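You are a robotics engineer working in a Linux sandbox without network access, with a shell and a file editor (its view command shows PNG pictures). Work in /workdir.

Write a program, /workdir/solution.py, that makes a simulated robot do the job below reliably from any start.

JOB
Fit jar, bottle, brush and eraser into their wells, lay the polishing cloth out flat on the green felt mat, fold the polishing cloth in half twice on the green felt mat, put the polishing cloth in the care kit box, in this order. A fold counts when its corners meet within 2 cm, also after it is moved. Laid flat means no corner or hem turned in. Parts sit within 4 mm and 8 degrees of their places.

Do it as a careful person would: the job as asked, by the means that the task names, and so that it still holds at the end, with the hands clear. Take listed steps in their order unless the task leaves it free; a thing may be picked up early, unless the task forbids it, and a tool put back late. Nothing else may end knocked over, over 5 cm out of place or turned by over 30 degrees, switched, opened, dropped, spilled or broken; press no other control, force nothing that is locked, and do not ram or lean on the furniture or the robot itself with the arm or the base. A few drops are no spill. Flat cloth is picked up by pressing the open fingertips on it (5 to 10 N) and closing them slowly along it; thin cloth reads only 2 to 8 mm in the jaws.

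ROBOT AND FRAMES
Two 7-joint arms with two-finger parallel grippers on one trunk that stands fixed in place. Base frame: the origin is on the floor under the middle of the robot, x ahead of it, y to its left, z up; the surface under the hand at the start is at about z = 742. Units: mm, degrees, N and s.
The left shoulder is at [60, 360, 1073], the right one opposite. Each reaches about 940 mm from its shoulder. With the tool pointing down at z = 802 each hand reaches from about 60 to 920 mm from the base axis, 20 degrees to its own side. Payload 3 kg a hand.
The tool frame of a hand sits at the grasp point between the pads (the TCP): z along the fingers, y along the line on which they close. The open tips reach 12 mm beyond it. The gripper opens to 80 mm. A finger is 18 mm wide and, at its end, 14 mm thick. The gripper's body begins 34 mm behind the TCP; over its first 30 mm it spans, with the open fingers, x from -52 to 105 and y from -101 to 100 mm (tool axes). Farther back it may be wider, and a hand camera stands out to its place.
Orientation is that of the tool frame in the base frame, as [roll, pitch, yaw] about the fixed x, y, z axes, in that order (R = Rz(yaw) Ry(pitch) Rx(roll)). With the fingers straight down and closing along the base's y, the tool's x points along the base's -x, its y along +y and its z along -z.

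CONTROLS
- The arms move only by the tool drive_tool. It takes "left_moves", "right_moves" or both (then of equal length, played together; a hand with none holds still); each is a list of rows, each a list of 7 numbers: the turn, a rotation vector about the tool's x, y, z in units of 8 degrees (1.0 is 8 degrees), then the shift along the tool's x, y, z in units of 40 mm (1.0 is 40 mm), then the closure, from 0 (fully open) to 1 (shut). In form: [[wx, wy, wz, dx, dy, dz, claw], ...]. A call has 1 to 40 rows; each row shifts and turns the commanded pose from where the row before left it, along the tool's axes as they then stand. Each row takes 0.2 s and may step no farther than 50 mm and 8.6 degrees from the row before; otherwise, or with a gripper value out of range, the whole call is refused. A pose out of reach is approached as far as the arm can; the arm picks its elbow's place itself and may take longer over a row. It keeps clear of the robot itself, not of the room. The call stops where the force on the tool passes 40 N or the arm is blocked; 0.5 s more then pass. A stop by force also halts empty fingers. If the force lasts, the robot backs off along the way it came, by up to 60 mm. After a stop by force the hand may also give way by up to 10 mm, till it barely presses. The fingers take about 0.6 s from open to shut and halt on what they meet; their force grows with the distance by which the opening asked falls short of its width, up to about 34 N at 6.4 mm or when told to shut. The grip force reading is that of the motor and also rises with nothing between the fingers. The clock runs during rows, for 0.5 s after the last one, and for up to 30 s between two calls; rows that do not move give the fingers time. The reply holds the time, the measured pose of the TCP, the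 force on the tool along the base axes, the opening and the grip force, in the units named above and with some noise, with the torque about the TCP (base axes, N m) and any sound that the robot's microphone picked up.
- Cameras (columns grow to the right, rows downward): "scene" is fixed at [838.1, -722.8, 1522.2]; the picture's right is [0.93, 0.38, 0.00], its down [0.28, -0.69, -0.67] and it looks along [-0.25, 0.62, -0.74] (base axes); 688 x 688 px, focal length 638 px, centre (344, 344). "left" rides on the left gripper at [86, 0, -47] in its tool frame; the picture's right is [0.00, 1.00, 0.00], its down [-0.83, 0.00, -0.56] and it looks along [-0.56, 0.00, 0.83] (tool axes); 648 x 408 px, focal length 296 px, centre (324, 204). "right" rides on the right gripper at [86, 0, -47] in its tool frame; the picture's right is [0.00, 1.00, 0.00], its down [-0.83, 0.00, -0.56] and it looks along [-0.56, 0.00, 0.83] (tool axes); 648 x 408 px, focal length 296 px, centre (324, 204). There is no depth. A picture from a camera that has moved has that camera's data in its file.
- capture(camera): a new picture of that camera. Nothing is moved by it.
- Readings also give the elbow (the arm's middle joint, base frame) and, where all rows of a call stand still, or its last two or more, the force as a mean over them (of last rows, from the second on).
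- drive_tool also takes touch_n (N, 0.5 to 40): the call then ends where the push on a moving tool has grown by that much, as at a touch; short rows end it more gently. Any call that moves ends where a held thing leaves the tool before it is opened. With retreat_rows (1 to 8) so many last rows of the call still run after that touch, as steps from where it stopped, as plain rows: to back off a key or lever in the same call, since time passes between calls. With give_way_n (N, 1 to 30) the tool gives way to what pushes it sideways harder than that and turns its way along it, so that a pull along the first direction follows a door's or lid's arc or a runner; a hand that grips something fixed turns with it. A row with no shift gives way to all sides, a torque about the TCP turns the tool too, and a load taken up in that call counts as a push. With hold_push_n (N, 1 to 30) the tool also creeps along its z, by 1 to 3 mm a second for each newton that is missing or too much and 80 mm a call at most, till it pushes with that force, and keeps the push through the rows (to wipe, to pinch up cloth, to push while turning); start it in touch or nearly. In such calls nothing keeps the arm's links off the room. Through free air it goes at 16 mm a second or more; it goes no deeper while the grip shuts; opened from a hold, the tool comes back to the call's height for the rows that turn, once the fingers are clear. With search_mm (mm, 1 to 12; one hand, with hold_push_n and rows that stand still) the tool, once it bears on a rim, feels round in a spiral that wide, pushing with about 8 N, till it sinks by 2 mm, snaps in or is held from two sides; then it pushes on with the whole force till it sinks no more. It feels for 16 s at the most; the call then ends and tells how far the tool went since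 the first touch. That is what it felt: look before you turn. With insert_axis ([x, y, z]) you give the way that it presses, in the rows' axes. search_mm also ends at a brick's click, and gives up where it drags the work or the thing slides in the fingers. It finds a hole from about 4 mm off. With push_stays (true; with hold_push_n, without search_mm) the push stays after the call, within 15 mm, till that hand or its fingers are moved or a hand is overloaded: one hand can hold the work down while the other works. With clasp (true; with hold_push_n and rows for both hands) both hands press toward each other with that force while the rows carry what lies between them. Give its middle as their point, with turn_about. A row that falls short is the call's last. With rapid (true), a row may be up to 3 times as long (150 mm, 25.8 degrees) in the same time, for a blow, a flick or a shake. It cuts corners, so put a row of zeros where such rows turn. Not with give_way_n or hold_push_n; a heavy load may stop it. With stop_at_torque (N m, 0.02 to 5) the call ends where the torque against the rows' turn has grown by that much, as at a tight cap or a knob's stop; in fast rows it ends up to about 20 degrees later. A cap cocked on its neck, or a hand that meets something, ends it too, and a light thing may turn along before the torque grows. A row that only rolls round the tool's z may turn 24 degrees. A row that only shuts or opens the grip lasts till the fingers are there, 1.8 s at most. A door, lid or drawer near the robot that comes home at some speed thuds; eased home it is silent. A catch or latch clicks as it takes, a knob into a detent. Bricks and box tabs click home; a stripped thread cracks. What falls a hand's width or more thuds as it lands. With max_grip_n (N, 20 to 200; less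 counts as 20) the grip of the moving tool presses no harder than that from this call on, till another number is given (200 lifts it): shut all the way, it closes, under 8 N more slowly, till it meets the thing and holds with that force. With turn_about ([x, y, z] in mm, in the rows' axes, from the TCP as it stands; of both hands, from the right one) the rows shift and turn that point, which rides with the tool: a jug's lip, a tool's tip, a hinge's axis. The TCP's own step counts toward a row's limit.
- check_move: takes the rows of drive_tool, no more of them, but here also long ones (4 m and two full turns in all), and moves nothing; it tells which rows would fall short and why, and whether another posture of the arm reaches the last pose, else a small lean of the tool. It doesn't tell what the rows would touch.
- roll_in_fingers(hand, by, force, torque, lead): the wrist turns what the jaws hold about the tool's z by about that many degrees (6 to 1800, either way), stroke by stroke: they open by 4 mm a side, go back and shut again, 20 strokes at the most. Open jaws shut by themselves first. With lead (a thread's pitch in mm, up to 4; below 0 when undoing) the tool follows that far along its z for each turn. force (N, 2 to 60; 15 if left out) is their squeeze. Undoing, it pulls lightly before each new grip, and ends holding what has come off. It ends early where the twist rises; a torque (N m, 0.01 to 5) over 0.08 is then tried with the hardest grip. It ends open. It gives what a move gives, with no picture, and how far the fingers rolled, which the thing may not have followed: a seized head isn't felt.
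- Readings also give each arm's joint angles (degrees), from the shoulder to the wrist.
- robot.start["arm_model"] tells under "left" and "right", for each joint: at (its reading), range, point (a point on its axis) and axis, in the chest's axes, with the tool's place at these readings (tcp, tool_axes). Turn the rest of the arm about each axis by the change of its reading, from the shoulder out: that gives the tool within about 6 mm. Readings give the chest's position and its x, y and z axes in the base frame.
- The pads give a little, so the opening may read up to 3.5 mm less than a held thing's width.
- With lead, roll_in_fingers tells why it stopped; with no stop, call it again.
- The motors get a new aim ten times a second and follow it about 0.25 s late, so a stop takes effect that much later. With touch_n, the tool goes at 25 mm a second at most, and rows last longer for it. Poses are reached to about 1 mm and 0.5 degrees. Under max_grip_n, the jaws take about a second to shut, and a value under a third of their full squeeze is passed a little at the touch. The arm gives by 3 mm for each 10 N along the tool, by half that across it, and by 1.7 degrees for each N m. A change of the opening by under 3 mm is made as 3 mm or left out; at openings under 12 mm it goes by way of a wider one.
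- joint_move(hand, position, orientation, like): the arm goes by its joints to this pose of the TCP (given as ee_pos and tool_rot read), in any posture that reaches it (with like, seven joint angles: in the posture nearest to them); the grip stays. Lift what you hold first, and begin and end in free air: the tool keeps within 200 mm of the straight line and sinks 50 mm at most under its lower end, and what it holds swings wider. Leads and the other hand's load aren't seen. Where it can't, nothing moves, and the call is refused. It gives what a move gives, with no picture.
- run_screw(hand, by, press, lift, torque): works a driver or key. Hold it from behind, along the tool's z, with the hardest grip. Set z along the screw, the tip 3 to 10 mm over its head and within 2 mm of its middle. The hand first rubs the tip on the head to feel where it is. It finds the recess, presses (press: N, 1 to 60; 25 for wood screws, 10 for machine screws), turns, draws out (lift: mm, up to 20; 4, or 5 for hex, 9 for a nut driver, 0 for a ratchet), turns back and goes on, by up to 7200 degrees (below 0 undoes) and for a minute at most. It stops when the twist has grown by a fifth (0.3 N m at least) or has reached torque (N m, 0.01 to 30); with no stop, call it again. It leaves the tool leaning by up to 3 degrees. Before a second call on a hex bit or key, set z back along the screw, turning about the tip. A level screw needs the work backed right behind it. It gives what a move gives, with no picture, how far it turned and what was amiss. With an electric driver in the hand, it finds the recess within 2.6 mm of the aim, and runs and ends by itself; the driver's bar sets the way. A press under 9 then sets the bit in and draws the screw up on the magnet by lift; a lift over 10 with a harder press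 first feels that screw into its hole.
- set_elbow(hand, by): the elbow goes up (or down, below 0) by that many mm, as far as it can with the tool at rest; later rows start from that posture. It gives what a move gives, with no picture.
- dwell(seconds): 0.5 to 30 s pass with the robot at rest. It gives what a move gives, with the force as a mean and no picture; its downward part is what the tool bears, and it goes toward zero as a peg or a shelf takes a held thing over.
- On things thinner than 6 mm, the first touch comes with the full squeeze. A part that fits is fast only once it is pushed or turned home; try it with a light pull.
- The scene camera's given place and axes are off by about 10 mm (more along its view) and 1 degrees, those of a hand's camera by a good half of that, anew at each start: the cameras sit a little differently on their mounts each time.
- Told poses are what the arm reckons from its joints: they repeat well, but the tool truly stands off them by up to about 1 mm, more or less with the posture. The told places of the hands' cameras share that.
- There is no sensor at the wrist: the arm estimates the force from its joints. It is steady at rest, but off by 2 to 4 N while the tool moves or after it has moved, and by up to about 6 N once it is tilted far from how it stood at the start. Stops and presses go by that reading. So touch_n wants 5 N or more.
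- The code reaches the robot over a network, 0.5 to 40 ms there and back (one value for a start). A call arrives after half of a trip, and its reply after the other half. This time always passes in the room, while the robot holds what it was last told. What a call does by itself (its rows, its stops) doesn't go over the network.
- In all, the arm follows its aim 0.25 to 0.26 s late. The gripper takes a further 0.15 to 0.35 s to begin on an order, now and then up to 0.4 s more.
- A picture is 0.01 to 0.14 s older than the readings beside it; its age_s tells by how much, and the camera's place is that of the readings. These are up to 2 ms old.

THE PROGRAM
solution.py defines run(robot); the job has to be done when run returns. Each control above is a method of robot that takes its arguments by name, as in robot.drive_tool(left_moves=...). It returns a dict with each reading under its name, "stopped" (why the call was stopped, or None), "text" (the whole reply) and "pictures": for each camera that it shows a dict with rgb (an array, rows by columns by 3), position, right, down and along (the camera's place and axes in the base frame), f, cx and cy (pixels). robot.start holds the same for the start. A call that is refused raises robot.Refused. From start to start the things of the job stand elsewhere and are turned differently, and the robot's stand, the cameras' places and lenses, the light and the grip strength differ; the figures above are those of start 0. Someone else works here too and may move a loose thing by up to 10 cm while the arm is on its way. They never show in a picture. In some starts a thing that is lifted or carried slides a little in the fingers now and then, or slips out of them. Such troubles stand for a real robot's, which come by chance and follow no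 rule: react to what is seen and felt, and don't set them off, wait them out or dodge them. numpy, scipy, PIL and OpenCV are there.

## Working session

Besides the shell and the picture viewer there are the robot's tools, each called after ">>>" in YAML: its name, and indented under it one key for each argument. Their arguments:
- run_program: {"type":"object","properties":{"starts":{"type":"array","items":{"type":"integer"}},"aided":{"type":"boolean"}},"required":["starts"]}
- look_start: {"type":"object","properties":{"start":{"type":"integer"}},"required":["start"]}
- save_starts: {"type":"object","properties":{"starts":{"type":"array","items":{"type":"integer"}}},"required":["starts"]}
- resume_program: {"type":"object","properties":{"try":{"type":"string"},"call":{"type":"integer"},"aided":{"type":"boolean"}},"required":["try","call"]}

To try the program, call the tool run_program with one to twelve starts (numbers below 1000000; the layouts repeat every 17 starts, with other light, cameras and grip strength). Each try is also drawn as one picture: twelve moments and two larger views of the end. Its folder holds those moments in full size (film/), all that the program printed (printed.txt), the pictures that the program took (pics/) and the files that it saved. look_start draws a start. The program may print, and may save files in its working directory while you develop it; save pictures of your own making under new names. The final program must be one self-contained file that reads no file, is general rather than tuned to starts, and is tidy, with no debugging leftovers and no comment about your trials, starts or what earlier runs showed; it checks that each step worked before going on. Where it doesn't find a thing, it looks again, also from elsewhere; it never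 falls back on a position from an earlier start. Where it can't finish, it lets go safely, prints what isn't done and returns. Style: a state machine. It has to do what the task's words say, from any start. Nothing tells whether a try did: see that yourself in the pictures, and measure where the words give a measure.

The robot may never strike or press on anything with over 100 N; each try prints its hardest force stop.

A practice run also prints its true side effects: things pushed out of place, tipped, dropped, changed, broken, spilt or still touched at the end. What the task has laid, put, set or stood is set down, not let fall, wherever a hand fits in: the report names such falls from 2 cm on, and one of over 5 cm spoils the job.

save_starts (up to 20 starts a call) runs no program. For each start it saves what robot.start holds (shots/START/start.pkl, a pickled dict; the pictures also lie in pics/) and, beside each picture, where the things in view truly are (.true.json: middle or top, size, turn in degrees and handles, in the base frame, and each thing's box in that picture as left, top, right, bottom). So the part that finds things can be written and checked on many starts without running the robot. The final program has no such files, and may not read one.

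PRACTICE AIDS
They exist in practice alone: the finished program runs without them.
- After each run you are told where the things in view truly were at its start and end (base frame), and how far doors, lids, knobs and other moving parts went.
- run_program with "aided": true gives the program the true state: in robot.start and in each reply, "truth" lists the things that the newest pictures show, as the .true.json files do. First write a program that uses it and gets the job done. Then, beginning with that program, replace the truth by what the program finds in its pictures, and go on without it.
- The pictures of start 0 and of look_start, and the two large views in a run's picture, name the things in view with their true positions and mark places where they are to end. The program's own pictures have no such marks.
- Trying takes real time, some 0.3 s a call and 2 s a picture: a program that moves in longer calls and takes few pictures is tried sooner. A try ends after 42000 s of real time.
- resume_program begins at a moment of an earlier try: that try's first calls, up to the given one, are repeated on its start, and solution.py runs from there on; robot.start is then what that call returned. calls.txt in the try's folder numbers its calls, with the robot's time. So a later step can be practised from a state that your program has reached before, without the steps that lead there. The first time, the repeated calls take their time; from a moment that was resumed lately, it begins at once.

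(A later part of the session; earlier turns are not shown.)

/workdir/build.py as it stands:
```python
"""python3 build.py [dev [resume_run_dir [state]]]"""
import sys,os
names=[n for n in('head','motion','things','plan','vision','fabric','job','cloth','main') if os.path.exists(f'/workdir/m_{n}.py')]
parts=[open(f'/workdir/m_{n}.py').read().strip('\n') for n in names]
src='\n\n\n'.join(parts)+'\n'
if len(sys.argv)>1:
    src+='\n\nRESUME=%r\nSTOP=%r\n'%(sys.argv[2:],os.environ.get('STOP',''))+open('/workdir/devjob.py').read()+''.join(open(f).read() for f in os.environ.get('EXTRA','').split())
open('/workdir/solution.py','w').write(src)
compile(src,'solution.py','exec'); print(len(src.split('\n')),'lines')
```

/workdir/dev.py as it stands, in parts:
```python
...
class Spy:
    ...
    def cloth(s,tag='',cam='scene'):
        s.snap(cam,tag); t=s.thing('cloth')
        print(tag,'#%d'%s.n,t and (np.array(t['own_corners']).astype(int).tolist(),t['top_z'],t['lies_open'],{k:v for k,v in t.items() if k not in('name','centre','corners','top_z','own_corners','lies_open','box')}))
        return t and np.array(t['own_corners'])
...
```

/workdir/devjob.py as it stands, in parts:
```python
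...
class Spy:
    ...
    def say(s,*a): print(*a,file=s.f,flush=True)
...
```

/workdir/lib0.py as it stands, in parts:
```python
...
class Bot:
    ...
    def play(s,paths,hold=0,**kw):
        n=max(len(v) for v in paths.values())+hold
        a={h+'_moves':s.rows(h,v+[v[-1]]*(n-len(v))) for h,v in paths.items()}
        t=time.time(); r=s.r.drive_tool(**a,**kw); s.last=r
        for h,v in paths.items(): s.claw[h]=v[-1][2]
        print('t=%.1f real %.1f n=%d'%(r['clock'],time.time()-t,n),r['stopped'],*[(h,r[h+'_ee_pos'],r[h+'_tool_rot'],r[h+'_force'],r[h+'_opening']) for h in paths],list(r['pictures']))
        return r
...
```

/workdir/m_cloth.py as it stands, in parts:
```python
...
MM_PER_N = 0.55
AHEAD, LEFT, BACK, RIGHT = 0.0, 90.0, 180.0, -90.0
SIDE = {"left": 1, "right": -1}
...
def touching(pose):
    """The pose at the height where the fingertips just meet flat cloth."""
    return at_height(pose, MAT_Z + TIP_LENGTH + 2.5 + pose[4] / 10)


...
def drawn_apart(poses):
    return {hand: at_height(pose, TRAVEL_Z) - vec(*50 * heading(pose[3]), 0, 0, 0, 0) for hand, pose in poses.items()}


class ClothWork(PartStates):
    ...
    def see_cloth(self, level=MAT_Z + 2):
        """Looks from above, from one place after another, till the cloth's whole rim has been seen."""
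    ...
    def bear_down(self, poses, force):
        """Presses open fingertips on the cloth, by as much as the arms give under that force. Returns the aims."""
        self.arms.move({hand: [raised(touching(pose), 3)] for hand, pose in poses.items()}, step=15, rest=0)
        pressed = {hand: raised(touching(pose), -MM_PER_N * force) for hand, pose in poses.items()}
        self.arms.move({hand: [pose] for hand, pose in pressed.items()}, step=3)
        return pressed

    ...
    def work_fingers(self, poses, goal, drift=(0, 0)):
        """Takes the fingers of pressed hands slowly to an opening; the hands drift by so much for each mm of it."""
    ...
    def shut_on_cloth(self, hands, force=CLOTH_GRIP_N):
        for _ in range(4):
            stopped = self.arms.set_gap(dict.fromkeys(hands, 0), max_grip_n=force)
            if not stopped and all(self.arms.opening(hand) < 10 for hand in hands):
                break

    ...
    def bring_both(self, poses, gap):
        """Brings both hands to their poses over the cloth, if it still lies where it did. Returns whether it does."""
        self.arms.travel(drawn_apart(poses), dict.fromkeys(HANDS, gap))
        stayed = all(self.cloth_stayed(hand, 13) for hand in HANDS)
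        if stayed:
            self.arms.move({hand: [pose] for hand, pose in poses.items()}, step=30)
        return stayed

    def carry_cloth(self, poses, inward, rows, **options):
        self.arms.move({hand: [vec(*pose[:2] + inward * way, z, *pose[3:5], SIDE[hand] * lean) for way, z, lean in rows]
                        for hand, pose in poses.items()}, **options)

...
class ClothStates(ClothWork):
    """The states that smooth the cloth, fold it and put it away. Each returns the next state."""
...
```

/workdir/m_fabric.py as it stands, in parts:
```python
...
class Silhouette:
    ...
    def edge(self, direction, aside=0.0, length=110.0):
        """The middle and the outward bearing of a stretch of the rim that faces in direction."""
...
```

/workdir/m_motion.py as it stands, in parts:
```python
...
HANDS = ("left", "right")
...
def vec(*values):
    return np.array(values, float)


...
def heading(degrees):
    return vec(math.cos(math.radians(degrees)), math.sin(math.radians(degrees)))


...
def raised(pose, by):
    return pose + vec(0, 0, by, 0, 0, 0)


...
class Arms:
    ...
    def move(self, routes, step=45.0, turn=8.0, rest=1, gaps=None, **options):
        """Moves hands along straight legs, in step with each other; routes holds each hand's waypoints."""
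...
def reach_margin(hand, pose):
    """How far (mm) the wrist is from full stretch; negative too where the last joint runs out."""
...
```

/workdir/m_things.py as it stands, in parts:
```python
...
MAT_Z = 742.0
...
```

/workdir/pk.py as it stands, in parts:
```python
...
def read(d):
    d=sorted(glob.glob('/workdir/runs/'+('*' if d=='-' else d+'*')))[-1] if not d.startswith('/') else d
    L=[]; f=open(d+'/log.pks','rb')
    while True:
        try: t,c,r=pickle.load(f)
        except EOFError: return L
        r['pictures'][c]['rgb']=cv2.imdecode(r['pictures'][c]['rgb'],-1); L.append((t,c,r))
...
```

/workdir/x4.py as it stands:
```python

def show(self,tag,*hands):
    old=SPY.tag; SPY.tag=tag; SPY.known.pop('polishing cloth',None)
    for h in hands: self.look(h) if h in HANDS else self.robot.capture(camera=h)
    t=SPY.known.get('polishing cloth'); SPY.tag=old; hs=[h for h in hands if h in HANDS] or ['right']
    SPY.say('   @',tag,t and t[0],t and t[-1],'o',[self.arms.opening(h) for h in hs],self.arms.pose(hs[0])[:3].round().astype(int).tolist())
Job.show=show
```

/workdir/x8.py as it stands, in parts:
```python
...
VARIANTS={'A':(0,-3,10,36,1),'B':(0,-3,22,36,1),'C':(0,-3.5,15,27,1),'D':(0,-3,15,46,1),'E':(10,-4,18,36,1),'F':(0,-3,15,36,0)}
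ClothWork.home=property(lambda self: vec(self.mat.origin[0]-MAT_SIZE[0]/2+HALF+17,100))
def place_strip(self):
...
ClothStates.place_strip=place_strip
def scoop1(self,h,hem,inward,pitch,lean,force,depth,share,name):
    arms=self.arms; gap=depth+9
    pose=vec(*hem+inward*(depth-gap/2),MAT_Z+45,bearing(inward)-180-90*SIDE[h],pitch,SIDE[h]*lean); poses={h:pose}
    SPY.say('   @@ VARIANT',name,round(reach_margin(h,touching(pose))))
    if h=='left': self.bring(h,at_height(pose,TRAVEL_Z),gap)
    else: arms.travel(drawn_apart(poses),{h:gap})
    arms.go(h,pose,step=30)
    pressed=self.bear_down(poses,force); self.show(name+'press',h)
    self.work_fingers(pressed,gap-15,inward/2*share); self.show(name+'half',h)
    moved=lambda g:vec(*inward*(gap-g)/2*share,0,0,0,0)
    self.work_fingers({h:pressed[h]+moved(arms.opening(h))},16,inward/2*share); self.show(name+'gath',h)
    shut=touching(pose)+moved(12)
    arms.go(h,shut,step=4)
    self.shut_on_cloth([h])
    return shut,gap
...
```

View /workdir/v/a.jpg

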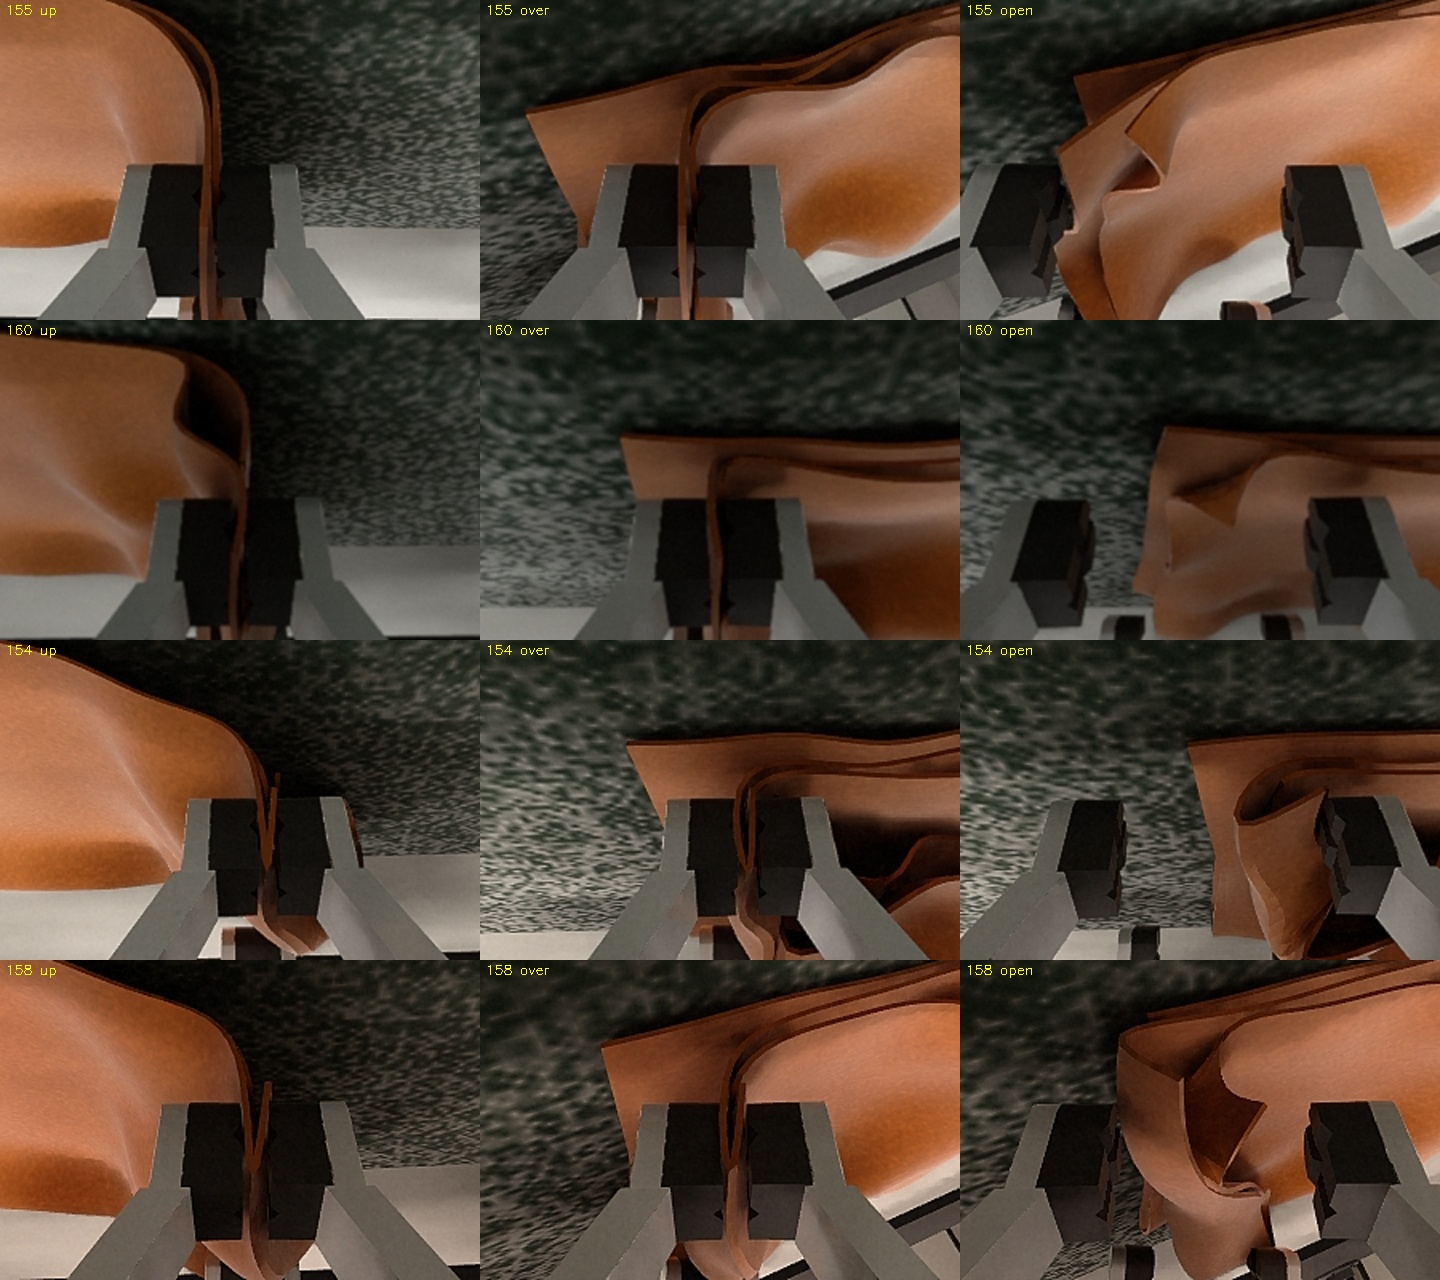

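```bash
cd /workdir; grep -l getcwd x*.py *.py | sort -u; python3 - <<'E'
s=open('x8.py').read()
head=s[s.index('ClothWork.home'):s.index('def scoop1')]
open('x8.py','w').write('\n'+head+'''
import os
START=int((os.getcwd().split('start')[-1].split('/')[0] or 0) if 'start' in os.getcwd() else 0)
def sweep(self,poses,inward,first,last,rise=0):
    gaps=np.linspace(first,last,1+round(abs(last-first)/7))[1:]
    self.arms.play({h:[p+vec(*inward*(g-first)/2,rise*(g-first)/2,0,0,0) for g in gaps] for h,p in poses.items()},dict.fromkeys(poses,gaps))
def fold_twice(self):
    arms=self.arms; cloth=self.cloth
    tilt=(0,20)[START%2]; rdepth=(47,35)[START//2%2]
    print('VARIANT',START,'tilt',tilt,'right depth',rdepth)
    yaw=cloth.yaw; inward=heading(yaw+LEFT); out=heading(yaw)
    side=cloth.edge(yaw,-100,60)[0]; gap=57
    poses={}
    for h,inset,depth,pitch,aside in (('left',15,47,10,35),('right',126,rdepth,22,-35)):
        end=cloth.edge(yaw+RIGHT,aside,50)[0]
        poses[h]=vec(*side-inset*out+inward*((end-side)@inward+depth-gap/2),MAT_Z+45,yaw-90-90*SIDE[h],pitch,SIDE[h]*-3.5)
    SPY.say('   @@ reach',[round(reach_margin(h,touching(poses[h]))) for h in HANDS])
    if not self.bring_both(poses,gap): return self.place_strip
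    pressed=self.bear_down(poses,14); self.show('Dpress','left')
    self.work_fingers(pressed,16,inward/2); self.show('Dgath','left','right')
    shut={h:touching(p)+vec(*inward*(gap-12)/2,0,0,0,0) for h,p in poses.items()}
    arms.move({h:[p] for h,p in shut.items()},step=4)
    self.shut_on_cloth(HANDS)
    self.carry_cloth(shut,inward,[(10,792,0)],step=18); self.show('Dlift','left','right')
    other=cloth.edge(yaw+LEFT)[0]; sin=math.sin(math.radians(tilt)); z=766+tilt*0.3
    ways={h:(other-shut[h][:2])@inward-(43 if h=='left' or rdepth>40 else 24)+12*sin for h in HANDS}
    arms.move({h:[vec(*shut[h][:2]+inward*way,zz,*shut[h][3:5],SIDE[h]*lean) for way,zz,lean in
                  [(45,820,tilt/3),(ways[h]/2,828,tilt*2/3),(ways[h]-55,802,tilt),(ways[h]-15,z+8,tilt),(ways[h],z,tilt)]] for h in HANDS},step=18)
    self.show('over','left','right')
    sweep(self,{h:arms.aim[h].copy() for h in HANDS},inward,8,50,0.7*sin)
    self.show('open','left')
    arms.move({h:[raised(arms.aim[h],40)] for h in HANDS},step=15,rest=0)
    self.show('risen','left','right')
    pat={h:vec(*shut[h][:2]+inward*((other-shut[h][:2])@inward-68),MAT_Z+60,*shut[h][3:5],0) for h in HANDS}
    arms.move({h:[p] for h,p in pat.items()},step=25,gaps=dict.fromkeys(HANDS,6))
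    low={h:raised(touching(p),3.5-MM_PER_N*4) for h,p in pat.items()}
    arms.move({h:[raised(p,10)] for h,p in low.items()},step=15,rest=0)
    arms.move({h:[p] for h,p in low.items()},step=4)
    self.show('pat','left')
    sweep(self,low,inward,6,70)
    self.show('spread','left')
    arms.move({h:[raised(arms.aim[h],45)] for h in HANDS},step=15,rest=0)
    self.show('after','left','right')
    arms.move({h:[p] for h,p in drawn_apart({h:arms.aim[h] for h in HANDS}).items()},rest=0)
    self.cloth.centre=cloth.centre+70*inward
    self.see_cloth(MAT_Z+6)
    return None
ClothStates.fold_twice=fold_twice
''')
E
EXTRA="x4.py x8.py" python3 build.py dev; python3 dry.py 088_start144 fold_twice::-90,640,116 2>&1 | tail -42
```

```text
x1.py
x2.py
x3.py
1876 lines
== fold_twice [640. 116.] -2.3293991088867188
VARIANT 9 tilt 20 right depth 47
   @@ reach [9, 132]
1 1 l [431, 420, 1000, 0, 0, 0] o80 reach 228 body 292 r [585, 23, 1029, 18, -10, 0] o80 reach 82 body 239
2 24 l [746, -20, 890, 178, 10, -3] o57 reach -203 body 121 r [535, -18, 890, -2, 22, 4] o57 reach 92 body 139
3 5 l [696, -18, 787, -182, 10, -3] o57 reach -18 body 43 r [585, -20, 787, -2, 22, 3] o57 reach 127 body 36
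4 2 l [696, -18, 760, -182, 10, -3] o57 reach 9 body 32 r [585, -20, 762, -2, 22, 3] o57 reach 132 body 11
5 5 l [696, -18, 750, -182, 10, -3] o57 reach 8 body 22 r [585, -20, 751, -2, 22, 3] o57 reach 132 body -0
    ('Dpress', 'left')
6 8 l [697, 3, 750, -182, 10, -3] o16 reach 9 body 22 r [586, 1, 751, -2, 22, 3] o16 reach 129 body -0
    ('Dgath', 'left', 'right')
7 3 l [697, 5, 758, -182, 10, -3] o16 reach 18 body 26 r [586, 3, 759, -2, 22, 3] o16 reach 129 body 4
8 1 l [697, 5, 758, -182, 10, -3] o4 reach 19 body 29 r [586, 3, 759, -2, 22, 3] o4 reach 129 body 8
9 3 l [697, 15, 792, -182, 10, 0] o4 reach 26 body 47 r [586, 13, 792, -2, 22, 0] o4 reach 125 body 25
    ('Dlift', 'left', 'right')
10 16 l [706, 229, 772, -182, 10, 20] o4 reach 36 body 24 r [595, 233, 772, -2, 22, -20] o4 reach -28 body 13
    ('over', 'left', 'right')
11 6 l [707, 250, 777, -182, 10, 20] o50 reach 32 body 24 r [596, 254, 777, -2, 22, -20] o50 reach -45 body 14
    ('open', 'left')
12 3 l [707, 250, 817, -182, 10, 20] o50 reach 32 body 42 r [596, 254, 817, -2, 22, -20] o50 reach -43 body 32
    ('risen', 'left', 'right')
13 4 l [705, 199, 802, -182, 10, 0] o6 reach 39 body 75 r [594, 204, 802, -2, 22, 0] o6 reach -6 body 52
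14 3 l [705, 199, 769, -182, 10, 0] o6 reach 52 body 42 r [594, 204, 770, -2, 22, 0] o6 reach 51 body 20
15 4 l [705, 199, 759, -182, 10, 0] o6 reach 52 body 32 r [594, 204, 760, -2, 22, 0] o6 reach 49 body 10
    ('pat', 'left')
16 9 l [706, 231, 759, -182, 10, 0] o70 reach 47 body 32 r [595, 236, 760, -2, 22, 0] o70 reach 24 body 10
    ('spread', 'left')
17 3 l [706, 231, 804, -182, 10, 0] o70 reach 47 body 47 r [595, 236, 805, -2, 22, 0] o70 reach 27 body 25
    ('after', 'left', 'right')
18 3 l [756, 229, 890, -182, 10, 0] o70 reach 46 body 106 r [545, 238, 890, -2, 22, 0] o70 reach 44 body 84
-> None
```

```bash
cd /workdir && ls && wc -l m_*.py x8.py x4.py devjob.py && cat x8.py
```

```text
__pycache__
at.py
build.py
dev.py
dev_drop.py
devjob.py
dry.py
ed.py
f1.py
geo.py
lib0.py
lp.py
m_cloth.py
m_fabric.py
m_head.py
m_job.py
m_main.py
m_motion.py
m_plan.py
m_things.py
m_vision.py
mont.py
mp.py
ms.py
mz.py
old_cloth1.txt
old_cloth2.txt
old_cloth3.txt
old_cloth4.txt
old_cloth5.txt
old_cloth6.txt
pics
pk.py
pt.py
rect.py
runs
s1.py
s2.py
shots
sm.py
so.py
solution.py
sp.py
sq.py
start0
sv.py
t1.py
t10.py
t11.py
t12.py
t13.py
t14.py
t15.py
t16.py
t17.py
t2.py
t3.py
t4.py
t5.py
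t6.py
t7.py
t8.py
t9.py
t_plan.py
tf.py
tl.py
tv.py
tv2.py
tv3.py
tv4.py
tx.py
v
v2.sh
vw.py
x1.py
x2.py
x3.py
x4.py
x5.py
x6.py
x7.py
x8.py
x9.py
zm.py
zs.py
  366 m_cloth.py
   97 m_fabric.py
   14 m_head.py
  354 m_job.py
   33 m_main.py
  181 m_motion.py
  175 m_plan.py
   86 m_things.py
  414 m_vision.py
   59 x8.py
    7 x4.py
   72 devjob.py
 1858 total

ClothWork.home=property(lambda self: vec(self.mat.origin[0]-MAT_SIZE[0]/2+HALF+17,100))
def place_strip(self):
    cloth=self.see_cloth()
    if not cloth.folded(1): return self.study_cloth
    self.steps_done=2
    goal=vec(self.home[0]-78,116)
    if np.all(np.abs(cloth.centre-goal)<(12,12)) and abs(cloth.yaw)<4: return self.fold_twice
    self.slide_cloth(vec(*cloth.centre,cloth.yaw),vec(*goal,0))
    return self.place_strip
ClothStates.place_strip=place_strip

import os
START=int((os.getcwd().split('start')[-1].split('/')[0] or 0) if 'start' in os.getcwd() else 0)
def sweep(self,poses,inward,first,last,rise=0):
    gaps=np.linspace(first,last,1+round(abs(last-first)/7))[1:]
    self.arms.play({h:[p+vec(*inward*(g-first)/2,rise*(g-first)/2,0,0,0) for g in gaps] for h,p in poses.items()},dict.fromkeys(poses,gaps))
def fold_twice(self):
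    arms=self.arms; cloth=self.cloth
    tilt=(0,20)[START%2]; rdepth=(47,35)[START//2%2]
    print('VARIANT',START,'tilt',tilt,'right depth',rdepth)
    yaw=cloth.yaw; inward=heading(yaw+LEFT); out=heading(yaw)
    side=cloth.edge(yaw,-100,60)[0]; gap=57
    poses={}
    for h,inset,depth,pitch,aside in (('left',15,47,10,35),('right',126,rdepth,22,-35)):
        end=cloth.edge(yaw+RIGHT,aside,50)[0]
        poses[h]=vec(*side-inset*out+inward*((end-side)@inward+depth-gap/2),MAT_Z+45,yaw-90-90*SIDE[h],pitch,SIDE[h]*-3.5)
    SPY.say('   @@ reach',[round(reach_margin(h,touching(poses[h]))) for h in HANDS])
    if not self.bring_both(poses,gap): return self.place_strip
    pressed=self.bear_down(poses,14); self.show('Dpress','left')
    self.work_fingers(pressed,16,inward/2); self.show('Dgath','left','right')
    shut={h:touching(p)+vec(*inward*(gap-12)/2,0,0,0,0) for h,p in poses.items()}
    arms.move({h:[p] for h,p in shut.items()},step=4)
    self.shut_on_cloth(HANDS)
    self.carry_cloth(shut,inward,[(10,792,0)],step=18); self.show('Dlift','left','right')
    other=cloth.edge(yaw+LEFT)[0]; sin=math.sin(math.radians(tilt)); z=766+tilt*0.3
    ways={h:(other-shut[h][:2])@inward-(43 if h=='left' or rdepth>40 else 24)+12*sin for h in HANDS}
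    arms.move({h:[vec(*shut[h][:2]+inward*way,zz,*shut[h][3:5],SIDE[h]*lean) for way,zz,lean in
                  [(45,820,tilt/3),(ways[h]/2,828,tilt*2/3),(ways[h]-55,802,tilt),(ways[h]-15,z+8,tilt),(ways[h],z,tilt)]] for h in HANDS},step=18)
    self.show('over','left','right')
    sweep(self,{h:arms.aim[h].copy() for h in HANDS},inward,8,50,0.7*sin)
    self.show('open','left')
    arms.move({h:[raised(arms.aim[h],40)] for h in HANDS},step=15,rest=0)
    self.show('risen','left','right')
    pat={h:vec(*shut[h][:2]+inward*((other-shut[h][:2])@inward-68),MAT_Z+60,*shut[h][3:5],0) for h in HANDS}
    arms.move({h:[p] for h,p in pat.items()},step=25,gaps=dict.fromkeys(HANDS,6))
    low={h:raised(touching(p),3.5-MM_PER_N*4) for h,p in pat.items()}
    arms.move({h:[raised(p,10)] for h,p in low.items()},step=15,rest=0)
    arms.move({h:[p] for h,p in low.items()},step=4)
    self.show('pat','left')
    sweep(self,low,inward,6,70)
    self.show('spread','left')
    arms.move({h:[raised(arms.aim[h],45)] for h in HANDS},step=15,rest=0)
    self.show('after','left','right')
    arms.move({h:[p] for h,p in drawn_apart({h:arms.aim[h] for h in HANDS}).items()},rest=0)
    self.cloth.centre=cloth.centre+70*inward
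    self.see_cloth(MAT_Z+6)
    return None
ClothStates.fold_twice=fold_twice
```

```bash
cd /workdir && cat m_cloth.py
```

```text
# ---------------------------------------------------------------------------
# The cloth
# ---------------------------------------------------------------------------

HALF = CLOTH_SIDE / 2
SLIDE_N = 6
PINCH_N = 8
CLOTH_GRIP_N = 20
PINCH_GAP = 57
SCOOP_GAP = 45
SCOOP_DEPTH = 36
GATHERED_GAP = 22
MM_PER_N = 0.55
AHEAD, LEFT, BACK, RIGHT = 0.0, 90.0, 180.0, -90.0
SIDE = {"left": 1, "right": -1}
PRESSING_HAND = np.vstack([HAND_BODY, finger_points(FULL_OPENING)])
CLOTH_STEPS = ("lay the cloth flat", "fold it once", "fold it a second time", "put it in the box")
DRAW_Z = 808.0
DRAW_PATH = ((-115, 180), (-110, 103), (-70, 31), (-10, -17), (55, -47))
TRAIL = 115.0

# The ways of both hands through a fold: how far toward the robot, how high, and how far the fingers lean back.
LIFTING = ((0, 800, 0), (0, 830, 0), (-50, 900, 0))
LAYING = ((-20, 880, 0), (40, 830, 0), (100, 785, 0), (130, 763, 0))
TURNING_OVER = ((15, 795, 0), (60, 830, 12), (115, 845, 28), (170, 835, 42), (205, 820, 50), (228, 811, 50))


def touching(pose):
    """The pose at the height where the fingertips just meet flat cloth."""
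    return at_height(pose, MAT_Z + TIP_LENGTH + 2.5 + pose[4] / 10)


def facing_hands(points, yaw, pitch=0.0, lean=0.0):
    """Poses of both hands over a left and a right point, with the fingers closing along yaw."""
    return {hand: vec(*point, MAT_Z + 45, yaw - 90 * SIDE[hand], pitch, SIDE[hand] * lean) for hand, point in zip(HANDS, points)}


def drawn_apart(poses):
    return {hand: at_height(pose, TRAVEL_Z) - vec(*50 * heading(pose[3]), 0, 0, 0, 0) for hand, pose in poses.items()}


class ClothWork(PartStates):
    """Looking at the cloth, sliding it and pinching it."""

    cloth = None

    @property
    def home(self):
        """Where the cloth's middle should be for folding."""
        return vec(self.mat.origin[0] - MAT_SIZE[0] / 2 + HALF + 17, max(0.0, self.box_side + 195))

    @property
    def strip_home(self):
        """Where the once folded cloth's middle should be, with its far end within reach of both hands."""
        x, y = self.home
        while reach_margin("right", vec(x + HALF - 12, y - 50, MAT_Z + 16, 90, 20, 3)) < -2:
            x -= 2
        return vec(x, y)

    @property
    def tray(self):
        return self.box @ Frame.upright(*TRAY_CENTRE, 0, 0)

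    @property
    def box_side(self):
        return self.box.origin[1] + BOX_SIZE[1] / 2

    def see_cloth(self, level=MAT_Z + 2):
        """Looks from above, from one place after another, till the cloth's whole rim has been seen."""
        target = self.cloth.centre if self.cloth else self.mat((0, 270, 0))[:2]
        views = []
        for turn, elsewhere in ((0, (0, 0)), (40, (0, 300)), (-40, (-60, -300)), (0, (-250, 0)), (70, (0, 0))):
            views.append(self.unscreened(self.look_at(target - (40, 0), 1030, turn)))
            cloth = Silhouette(views, self.mat.origin, level)
            if cloth.whole:
                self.cloth = cloth
                return cloth
            target = (cloth.centre + cloth.cut.mean(axis=0)) / 2 if cloth.found else self.mat((*elsewhere, 0))[:2]
        raise GiveUp("the cloth was not found")

    def cloth_stayed(self, hand, slack):
        return self.cloth.stayed(self.unscreened(self.look(hand)), slack)

    def bear_down(self, poses, force):
        """Presses open fingertips on the cloth, by as much as the arms give under that force. Returns the aims."""
        self.arms.move({hand: [raised(touching(pose), 3)] for hand, pose in poses.items()}, step=15, rest=0)
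        pressed = {hand: raised(touching(pose), -MM_PER_N * force) for hand, pose in poses.items()}
        self.arms.move({hand: [pose] for hand, pose in pressed.items()}, step=3)
        return pressed

    def plan_slide(self, start, end):
        """The hand and poses that get farthest along a slide; start and end are x, y and the hand's yaw."""
        fence = Obstacle(self.mat @ Frame.upright(0, MAT_SIZE[1] / 2 + 115, 0, 0), (500, 100), 0, TRAVEL_Z)
        obstacles, choices = self.obstacles() + [fence], []
        for hand, flip, pitch in product(HANDS, (-180, 0, 180), (0, 10, 18)):
            poses = [touching(vec(x, y, 0, yaw + flip, pitch, 0)) for x, y, yaw in np.linspace(start, end, 21)]
            margins = [min(reach_margin(hand, pose), 3 * clearance(Frame.of_tool(pose)(PRESSING_HAND), obstacles) - 15)
                       for pose in poses]
            count = next((k for k, margin in enumerate(margins) if margin < 0), len(poses))
            if count > 1:
                twist = abs(poses[count // 2][3] - bearing(poses[count // 2][:2] - SHOULDERS[hand][:2]))
                merit = count - pitch / 20 + min(40, *margins[:count]) / 40 - twist / 400
                choices.append((merit, hand, poses[0], poses[count - 1]))
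        return max(choices, key=lambda choice: choice[0])[1:] if choices else None

    def slide_cloth(self, start, end):
        """Slides the cloth under the open fingertips, if it still lies where it did. Returns how far that turned it."""
        plan, arms = self.plan_slide(start, end), self.arms
        if plan is None:
            return 0.0
        hand, first, last = plan
        self.bring(hand, at_height(first, TRAVEL_Z))
        if not self.cloth_stayed(hand, 20):
            return 0.0
        arms.go(hand, raised(first, 45), rest=0)
        height = self.bear_down({hand: first}, SLIDE_N)[hand][2]
        arms.go(hand, at_height(last, height), step=25, turn=5, rest=0)
        arms.go(hand, raised(arms.aim[hand], 50), step=30, rest=0)
        self.cloth.centre = self.cloth.centre + (last - first)[:2] * 0.8
        return last[3] - first[3]

    def work_fingers(self, poses, goal, drift=(0, 0)):
        """Takes the fingers of pressed hands slowly to an opening; the hands drift by so much for each mm of it."""
        arms, first = self.arms, max(map(self.arms.opening, poses))

        def paths(gaps):
            return {hand: [pose + (first - gap) * vec(*drift, 0, 0, 0, 0) for gap in gaps] for hand, pose in poses.items()}

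        for _ in range(8):
            now = max(map(arms.opening, poses), key=lambda opening: abs(opening - goal))
            if abs(now - goal) < 3:
                break
            gaps = np.linspace(now, goal, 1 + round(abs(now - goal) / 5))[1:]
            if arms.play(paths(gaps), dict.fromkeys(poses, gaps), max_grip_n=200):
                arms.move(paths([max(map(arms.opening, poses))]), gaps={hand: arms.opening(hand) for hand in poses})

    def pinch(self, poses):
        """Gathers a ridge under the pressed fingertips, then takes the pressure off and shuts them on it."""
        self.work_fingers(self.bear_down(poses, PINCH_N), GATHERED_GAP)
        for _ in range(3):
            if not self.arms.move({hand: [raised(touching(pose), 2)] for hand, pose in poses.items()}, step=4):
                break
        self.shut_on_cloth(poses)

    def unpinch(self, poses):
        """Lets a pinched ridge go and spreads it flat again."""
        self.arms.set_gap(dict.fromkeys(poses, GATHERED_GAP))
        self.work_fingers(self.bear_down(poses, PINCH_N), PINCH_GAP)

    def scoop(self, poses, inward):
        """One finger of each hand holds the cloth down while the other sweeps its hem up. Returns the poses then."""
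        self.work_fingers(self.bear_down(poses, PINCH_N), 16, inward / 2)
        shut = {hand: touching(pose) + vec(*inward * (SCOOP_GAP - 12) / 2, 0, 0, 0, 0) for hand, pose in poses.items()}
        self.arms.move({hand: [pose] for hand, pose in shut.items()}, step=4)
        self.shut_on_cloth(poses)
        return shut

    def shut_on_cloth(self, hands, force=CLOTH_GRIP_N):
        for _ in range(4):
            stopped = self.arms.set_gap(dict.fromkeys(hands, 0), max_grip_n=force)
            if not stopped and all(self.arms.opening(hand) < 10 for hand in hands):
                break

    def holding_cloth(self, hands):
        """Whether each of the hands has two layers or more between its fingers."""
        return all(1.6 < self.arms.opening(hand) < 10 for hand in hands)

    def bring_both(self, poses, gap):
        """Brings both hands to their poses over the cloth, if it still lies where it did. Returns whether it does."""
        self.arms.travel(drawn_apart(poses), dict.fromkeys(HANDS, gap))
        stayed = all(self.cloth_stayed(hand, 13) for hand in HANDS)
        if stayed:
            self.arms.move({hand: [pose] for hand, pose in poses.items()}, step=30)
        return stayed

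    def carry_cloth(self, poses, inward, rows, **options):
        self.arms.move({hand: [vec(*pose[:2] + inward * way, z, *pose[3:5], SIDE[hand] * lean) for way, z, lean in rows]
                        for hand, pose in poses.items()}, **options)

    def release_cloth(self, poses, away):
        """Opens both hands a little, draws them off the cloth and takes them back over poses."""
        self.arms.set_gap(dict.fromkeys(HANDS, 24))
        self.arms.move({hand: [self.arms.aim[hand] + vec(*away, 35, 0, 0, 0)] for hand in HANDS}, step=15, rest=0)
        self.arms.move({hand: [pose] for hand, pose in drawn_apart(poses).items()}, rest=0)


class ClothStates(ClothWork):
    """The states that smooth the cloth, fold it and put it away. Each returns the next state."""

    strokes = 0
    steps_done = 0
    packet_turn = 0.0

    def study_cloth(self):
        cloth = self.see_cloth()
        self.steps_done = int(cloth.flat)
        if not cloth.spread:
            return self.smooth_cloth
        if not cloth.flat:
            return self.free_corner
        if np.all(np.abs(cloth.centre - self.home) < (15, 30)) and abs(cloth.yaw) < 8:
            return self.fold_once
        return self.centre_cloth

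    def smooth_cloth(self):
        """Draws the cloth along the mat by its leading edge; what trails behind unrolls on the felt."""
        cloth = self.cloth
        ends = {RIGHT: self.box_side + 75, LEFT: self.mat.origin[1] + 365}
        way = RIGHT if cloth.centre[1] > sum(ends.values()) / 2 else LEFT
        bunched = cloth.share < 0.5
        aside = -40 if bunched and way == RIGHT else (0, 0, 70, 70, -70, -70)[self.strokes % 6]
        point, facing = cloth.edge(way + cloth.yaw, aside)
        point = point - heading(facing) * 18
        self.slide_cloth(vec(*point, facing), vec(point[0] + self.home[0] - cloth.centre[0], ends[way], way))
        self.strokes += 1
        return self.study_cloth

    def free_corner(self):
        """Lifts the cloth beside a corner that is turned in, so that it falls free, and lays it down trailing."""
        _, corner, outward = self.cloth.worst_corner()
        spot = corner - 43 * heading(outward - 45) - 35 * heading(outward + 45)
        plan = self.plan_slide(vec(*spot, outward + 45), vec(*spot + 30 * heading(outward), outward + 45))
        if plan is None:
            return self.smooth_cloth
        hand, first, last = plan
        self.bring(hand, at_height(first, TRAVEL_Z), PINCH_GAP)
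        if self.cloth_stayed(hand, 8):
            self.arms.go(hand, raised(first, 45), rest=0)
            self.pinch({hand: first})
            self.arms.go(hand, raised(first, 30), raised(last, 75), step=15, rest=2)
            self.look(hand)
            self.arms.go(hand, raised(last, 50), raised(first, 15), raised(first, 2), step=10, rest=0)
            self.unpinch({hand: first})
            self.arms.go(hand, raised(first, 50), step=30, rest=0)
        return self.study_cloth

    def centre_cloth(self):
        """Draws the flat cloth to where it is folded, by the edge that leads on the way there."""
        cloth = self.cloth
        way = 90 * round(bearing(self.home - cloth.centre) / 90)
        reach = 70 if way == AHEAD else HALF - 25
        self.slide_cloth(vec(*cloth.centre + heading(way + cloth.yaw) * reach, way + cloth.yaw),
                         vec(*self.home + heading(way) * reach, way))
        return self.study_cloth

    def fold_once(self):
        """Pinches the middle line, lifts it till the halves hang together, and lays them down toward the robot."""
        near_left, near_right, far_right, far_left = self.cloth.corners(self.cloth.yaw)
        left, right = (near_left + far_left) / 2, (near_right + far_right) / 2
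        across = unit(right - left)
        poses, inward = facing_hands((left + 35 * across, right - 35 * across), bearing(across) + 90), heading(bearing(across) - 90)
        if not self.bring_both(poses, PINCH_GAP):
            return self.study_cloth
        self.pinch(poses)
        if not self.holding_cloth(HANDS):
            self.unpinch(poses)
            return self.study_cloth
        self.carry_cloth(poses, inward, LIFTING, step=22, rest=2)
        self.carry_cloth(poses, inward, LAYING, step=15, rest=0)
        self.release_cloth(poses, 0 * inward)
        self.cloth.centre = self.cloth.centre + 70 * inward
        return self.place_strip

    def place_strip(self):
        """Turns the once folded cloth a quarter, so that its open side faces left."""
        cloth = self.see_cloth()
        if not cloth.folded(1):
            return self.study_cloth
        self.steps_done = 2
        yaw = cloth.yaw + 90 * (cloth.extent(AHEAD) > cloth.extent(LEFT))
        ahead, aside = cloth.centre - self.strip_home
        if -20 < ahead < 6 and abs(aside) < 10 and abs(yaw - 90) < 5:
            return self.fold_twice
        self.slide_cloth(vec(*cloth.centre, yaw), vec(*self.strip_home, 90))
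        return self.place_strip

    def fold_twice(self):
        """Takes up both layers of the far end, turns it over and lets it sink onto the near end."""
        cloth = self.cloth
        near_left, _, _, far_left = cloth.corners(cloth.yaw)
        inward, far, near = unit(near_left - far_left), cloth.edge(cloth.yaw)[0], cloth.edge(cloth.yaw + BACK)[0]
        start = far_left + inward * ((far - far_left) @ inward + SCOOP_DEPTH - SCOOP_GAP / 2)
        yaw = bearing(-inward)
        poses = facing_hands([start + inset * heading(yaw + RIGHT) for inset in (20, 124)], yaw, 20, -3)
        if not self.bring_both(poses, SCOOP_GAP):
            return self.place_strip
        shut = self.scoop(poses, inward)
        rows = np.array(TURNING_OVER) * (((near - far) @ inward - 72) / TURNING_OVER[-1][0], 1, 1)
        self.carry_cloth(shut, inward, rows[:1], step=18)
        if not self.holding_cloth(HANDS):
            self.carry_cloth(shut, inward, [(-15, 775, 0)], step=15)
            self.release_cloth(poses, -20 * inward)
            return self.place_strip
        self.carry_cloth(shut, inward, rows[1:], step=18)
        self.release_cloth(poses, 40 * inward)
        self.cloth.centre, self.packet_turn = cloth.centre + 70 * inward, 90.0
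        return self.place_packet

    def place_packet(self):
        """Slides the twice folded cloth to where the way into the box begins, with its closed corner near right."""
        cloth, start = self.see_cloth(MAT_Z + 6), self.tray((-5, 320, 0))[:2]
        if cloth.folded(1):
            return self.place_strip
        if not cloth.folded(2):
            raise GiveUp("the second fold is not neat")
        self.steps_done = 3
        self.packet_turn += wrap(cloth.yaw - self.packet_turn, 90)
        if np.all(np.abs(cloth.centre - start) < (12, 30)) and abs(self.packet_turn) < 10:
            return self.take_packet
        self.packet_turn += self.slide_cloth(vec(*cloth.centre, self.packet_turn), vec(*start, 0))
        return self.place_packet

    def take_packet(self):
        """Shuts the fingers across the corner where the two creases meet."""
        arms = self.arms
        _, tip, _, far = self.cloth.corners(self.cloth.yaw)
        pose = touching(vec(*tip + 18 * unit(far - tip), 0, bearing(far - tip), 0, 0))
        self.bring("right", at_height(pose, TRAVEL_Z))
        if not self.cloth_stayed("right", 10):
            return self.place_packet
        arms.go("right", raised(pose, 35), rest=0)
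        self.work_fingers(self.bear_down({"right": pose}, 7), GATHERED_GAP)
        arms.go("right", raised(pose, -0.5), step=4)
        self.shut_on_cloth(["right"], 200)
        if self.holding_cloth(["right"]):
            return self.stow_packet
        arms.go("right", raised(pose, 50), gap=FULL_OPENING)
        return self.place_packet

    def stow_packet(self):
        """Draws the folded cloth over the box's wall. Its layers stay in line as long as it trails and never hangs."""
        arms = self.arms
        start = arms.aim["right"]
        tail, poses = start[:2] + TRAIL * heading(start[3]), [at_height(start, 785)]
        stops = [start[:2], *self.tray(np.insert(DRAW_PATH, 2, 0, axis=1))[:, :2]]
        for point in np.vstack([np.linspace(first, last, 7)[1:] for first, last in zip(stops, stops[1:])]):
            tail = point + TRAIL * unit(tail - point)
            pose = vec(*point, DRAW_Z, bearing(tail - point), -15, 0)
            poses.append(raised(pose, max(0.0, 10 - hand_clearance(pose, 0, self.obstacles()))))
        arms.go("right", *poses, step=16, rest=2)
        arms.set_gap({"right": 24})
        clear = arms.aim["right"] + vec(*-25 * heading(poses[-1][3]), 35, 0, 0, 0)
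        arms.go("right", clear, raised(clear, 40), step=15)
        return self.check_packet

    def check_packet(self):
        view = self.look_at(self.tray((-20, 0, 0)), 1000)
        self.check_box(view)
        cloth = Silhouette([self.unscreened(view)], self.mat.origin, TRAY_FLOOR + 6)
        inside = np.abs(self.tray.inverse()(np.insert(cloth.rim, 2, 0, axis=1))[:, :2]) < np.array(TRAY_SIZE) / 2 + 15
        if not (cloth.folded(2) and inside.all()):
            raise GiveUp("the cloth does not lie neatly in the box")
        self.steps_done = 4
        return self.check_parts

    def check_parts(self):
        """Sees, from as many sides as it takes, that every part still sits in its well."""
        doubtful = PARTS
        for turn in (0, 70, 140, -60):
            view = self.look_at(self.box((100, 0, 0)), 905, turn)
            self.check_box(view)
            doubtful = [part for part in doubtful if not self.sits_in_well(part, [view])]
            if not doubtful:
                break
        self.seated = [part for part in PARTS if part not in doubtful]
        return None
```

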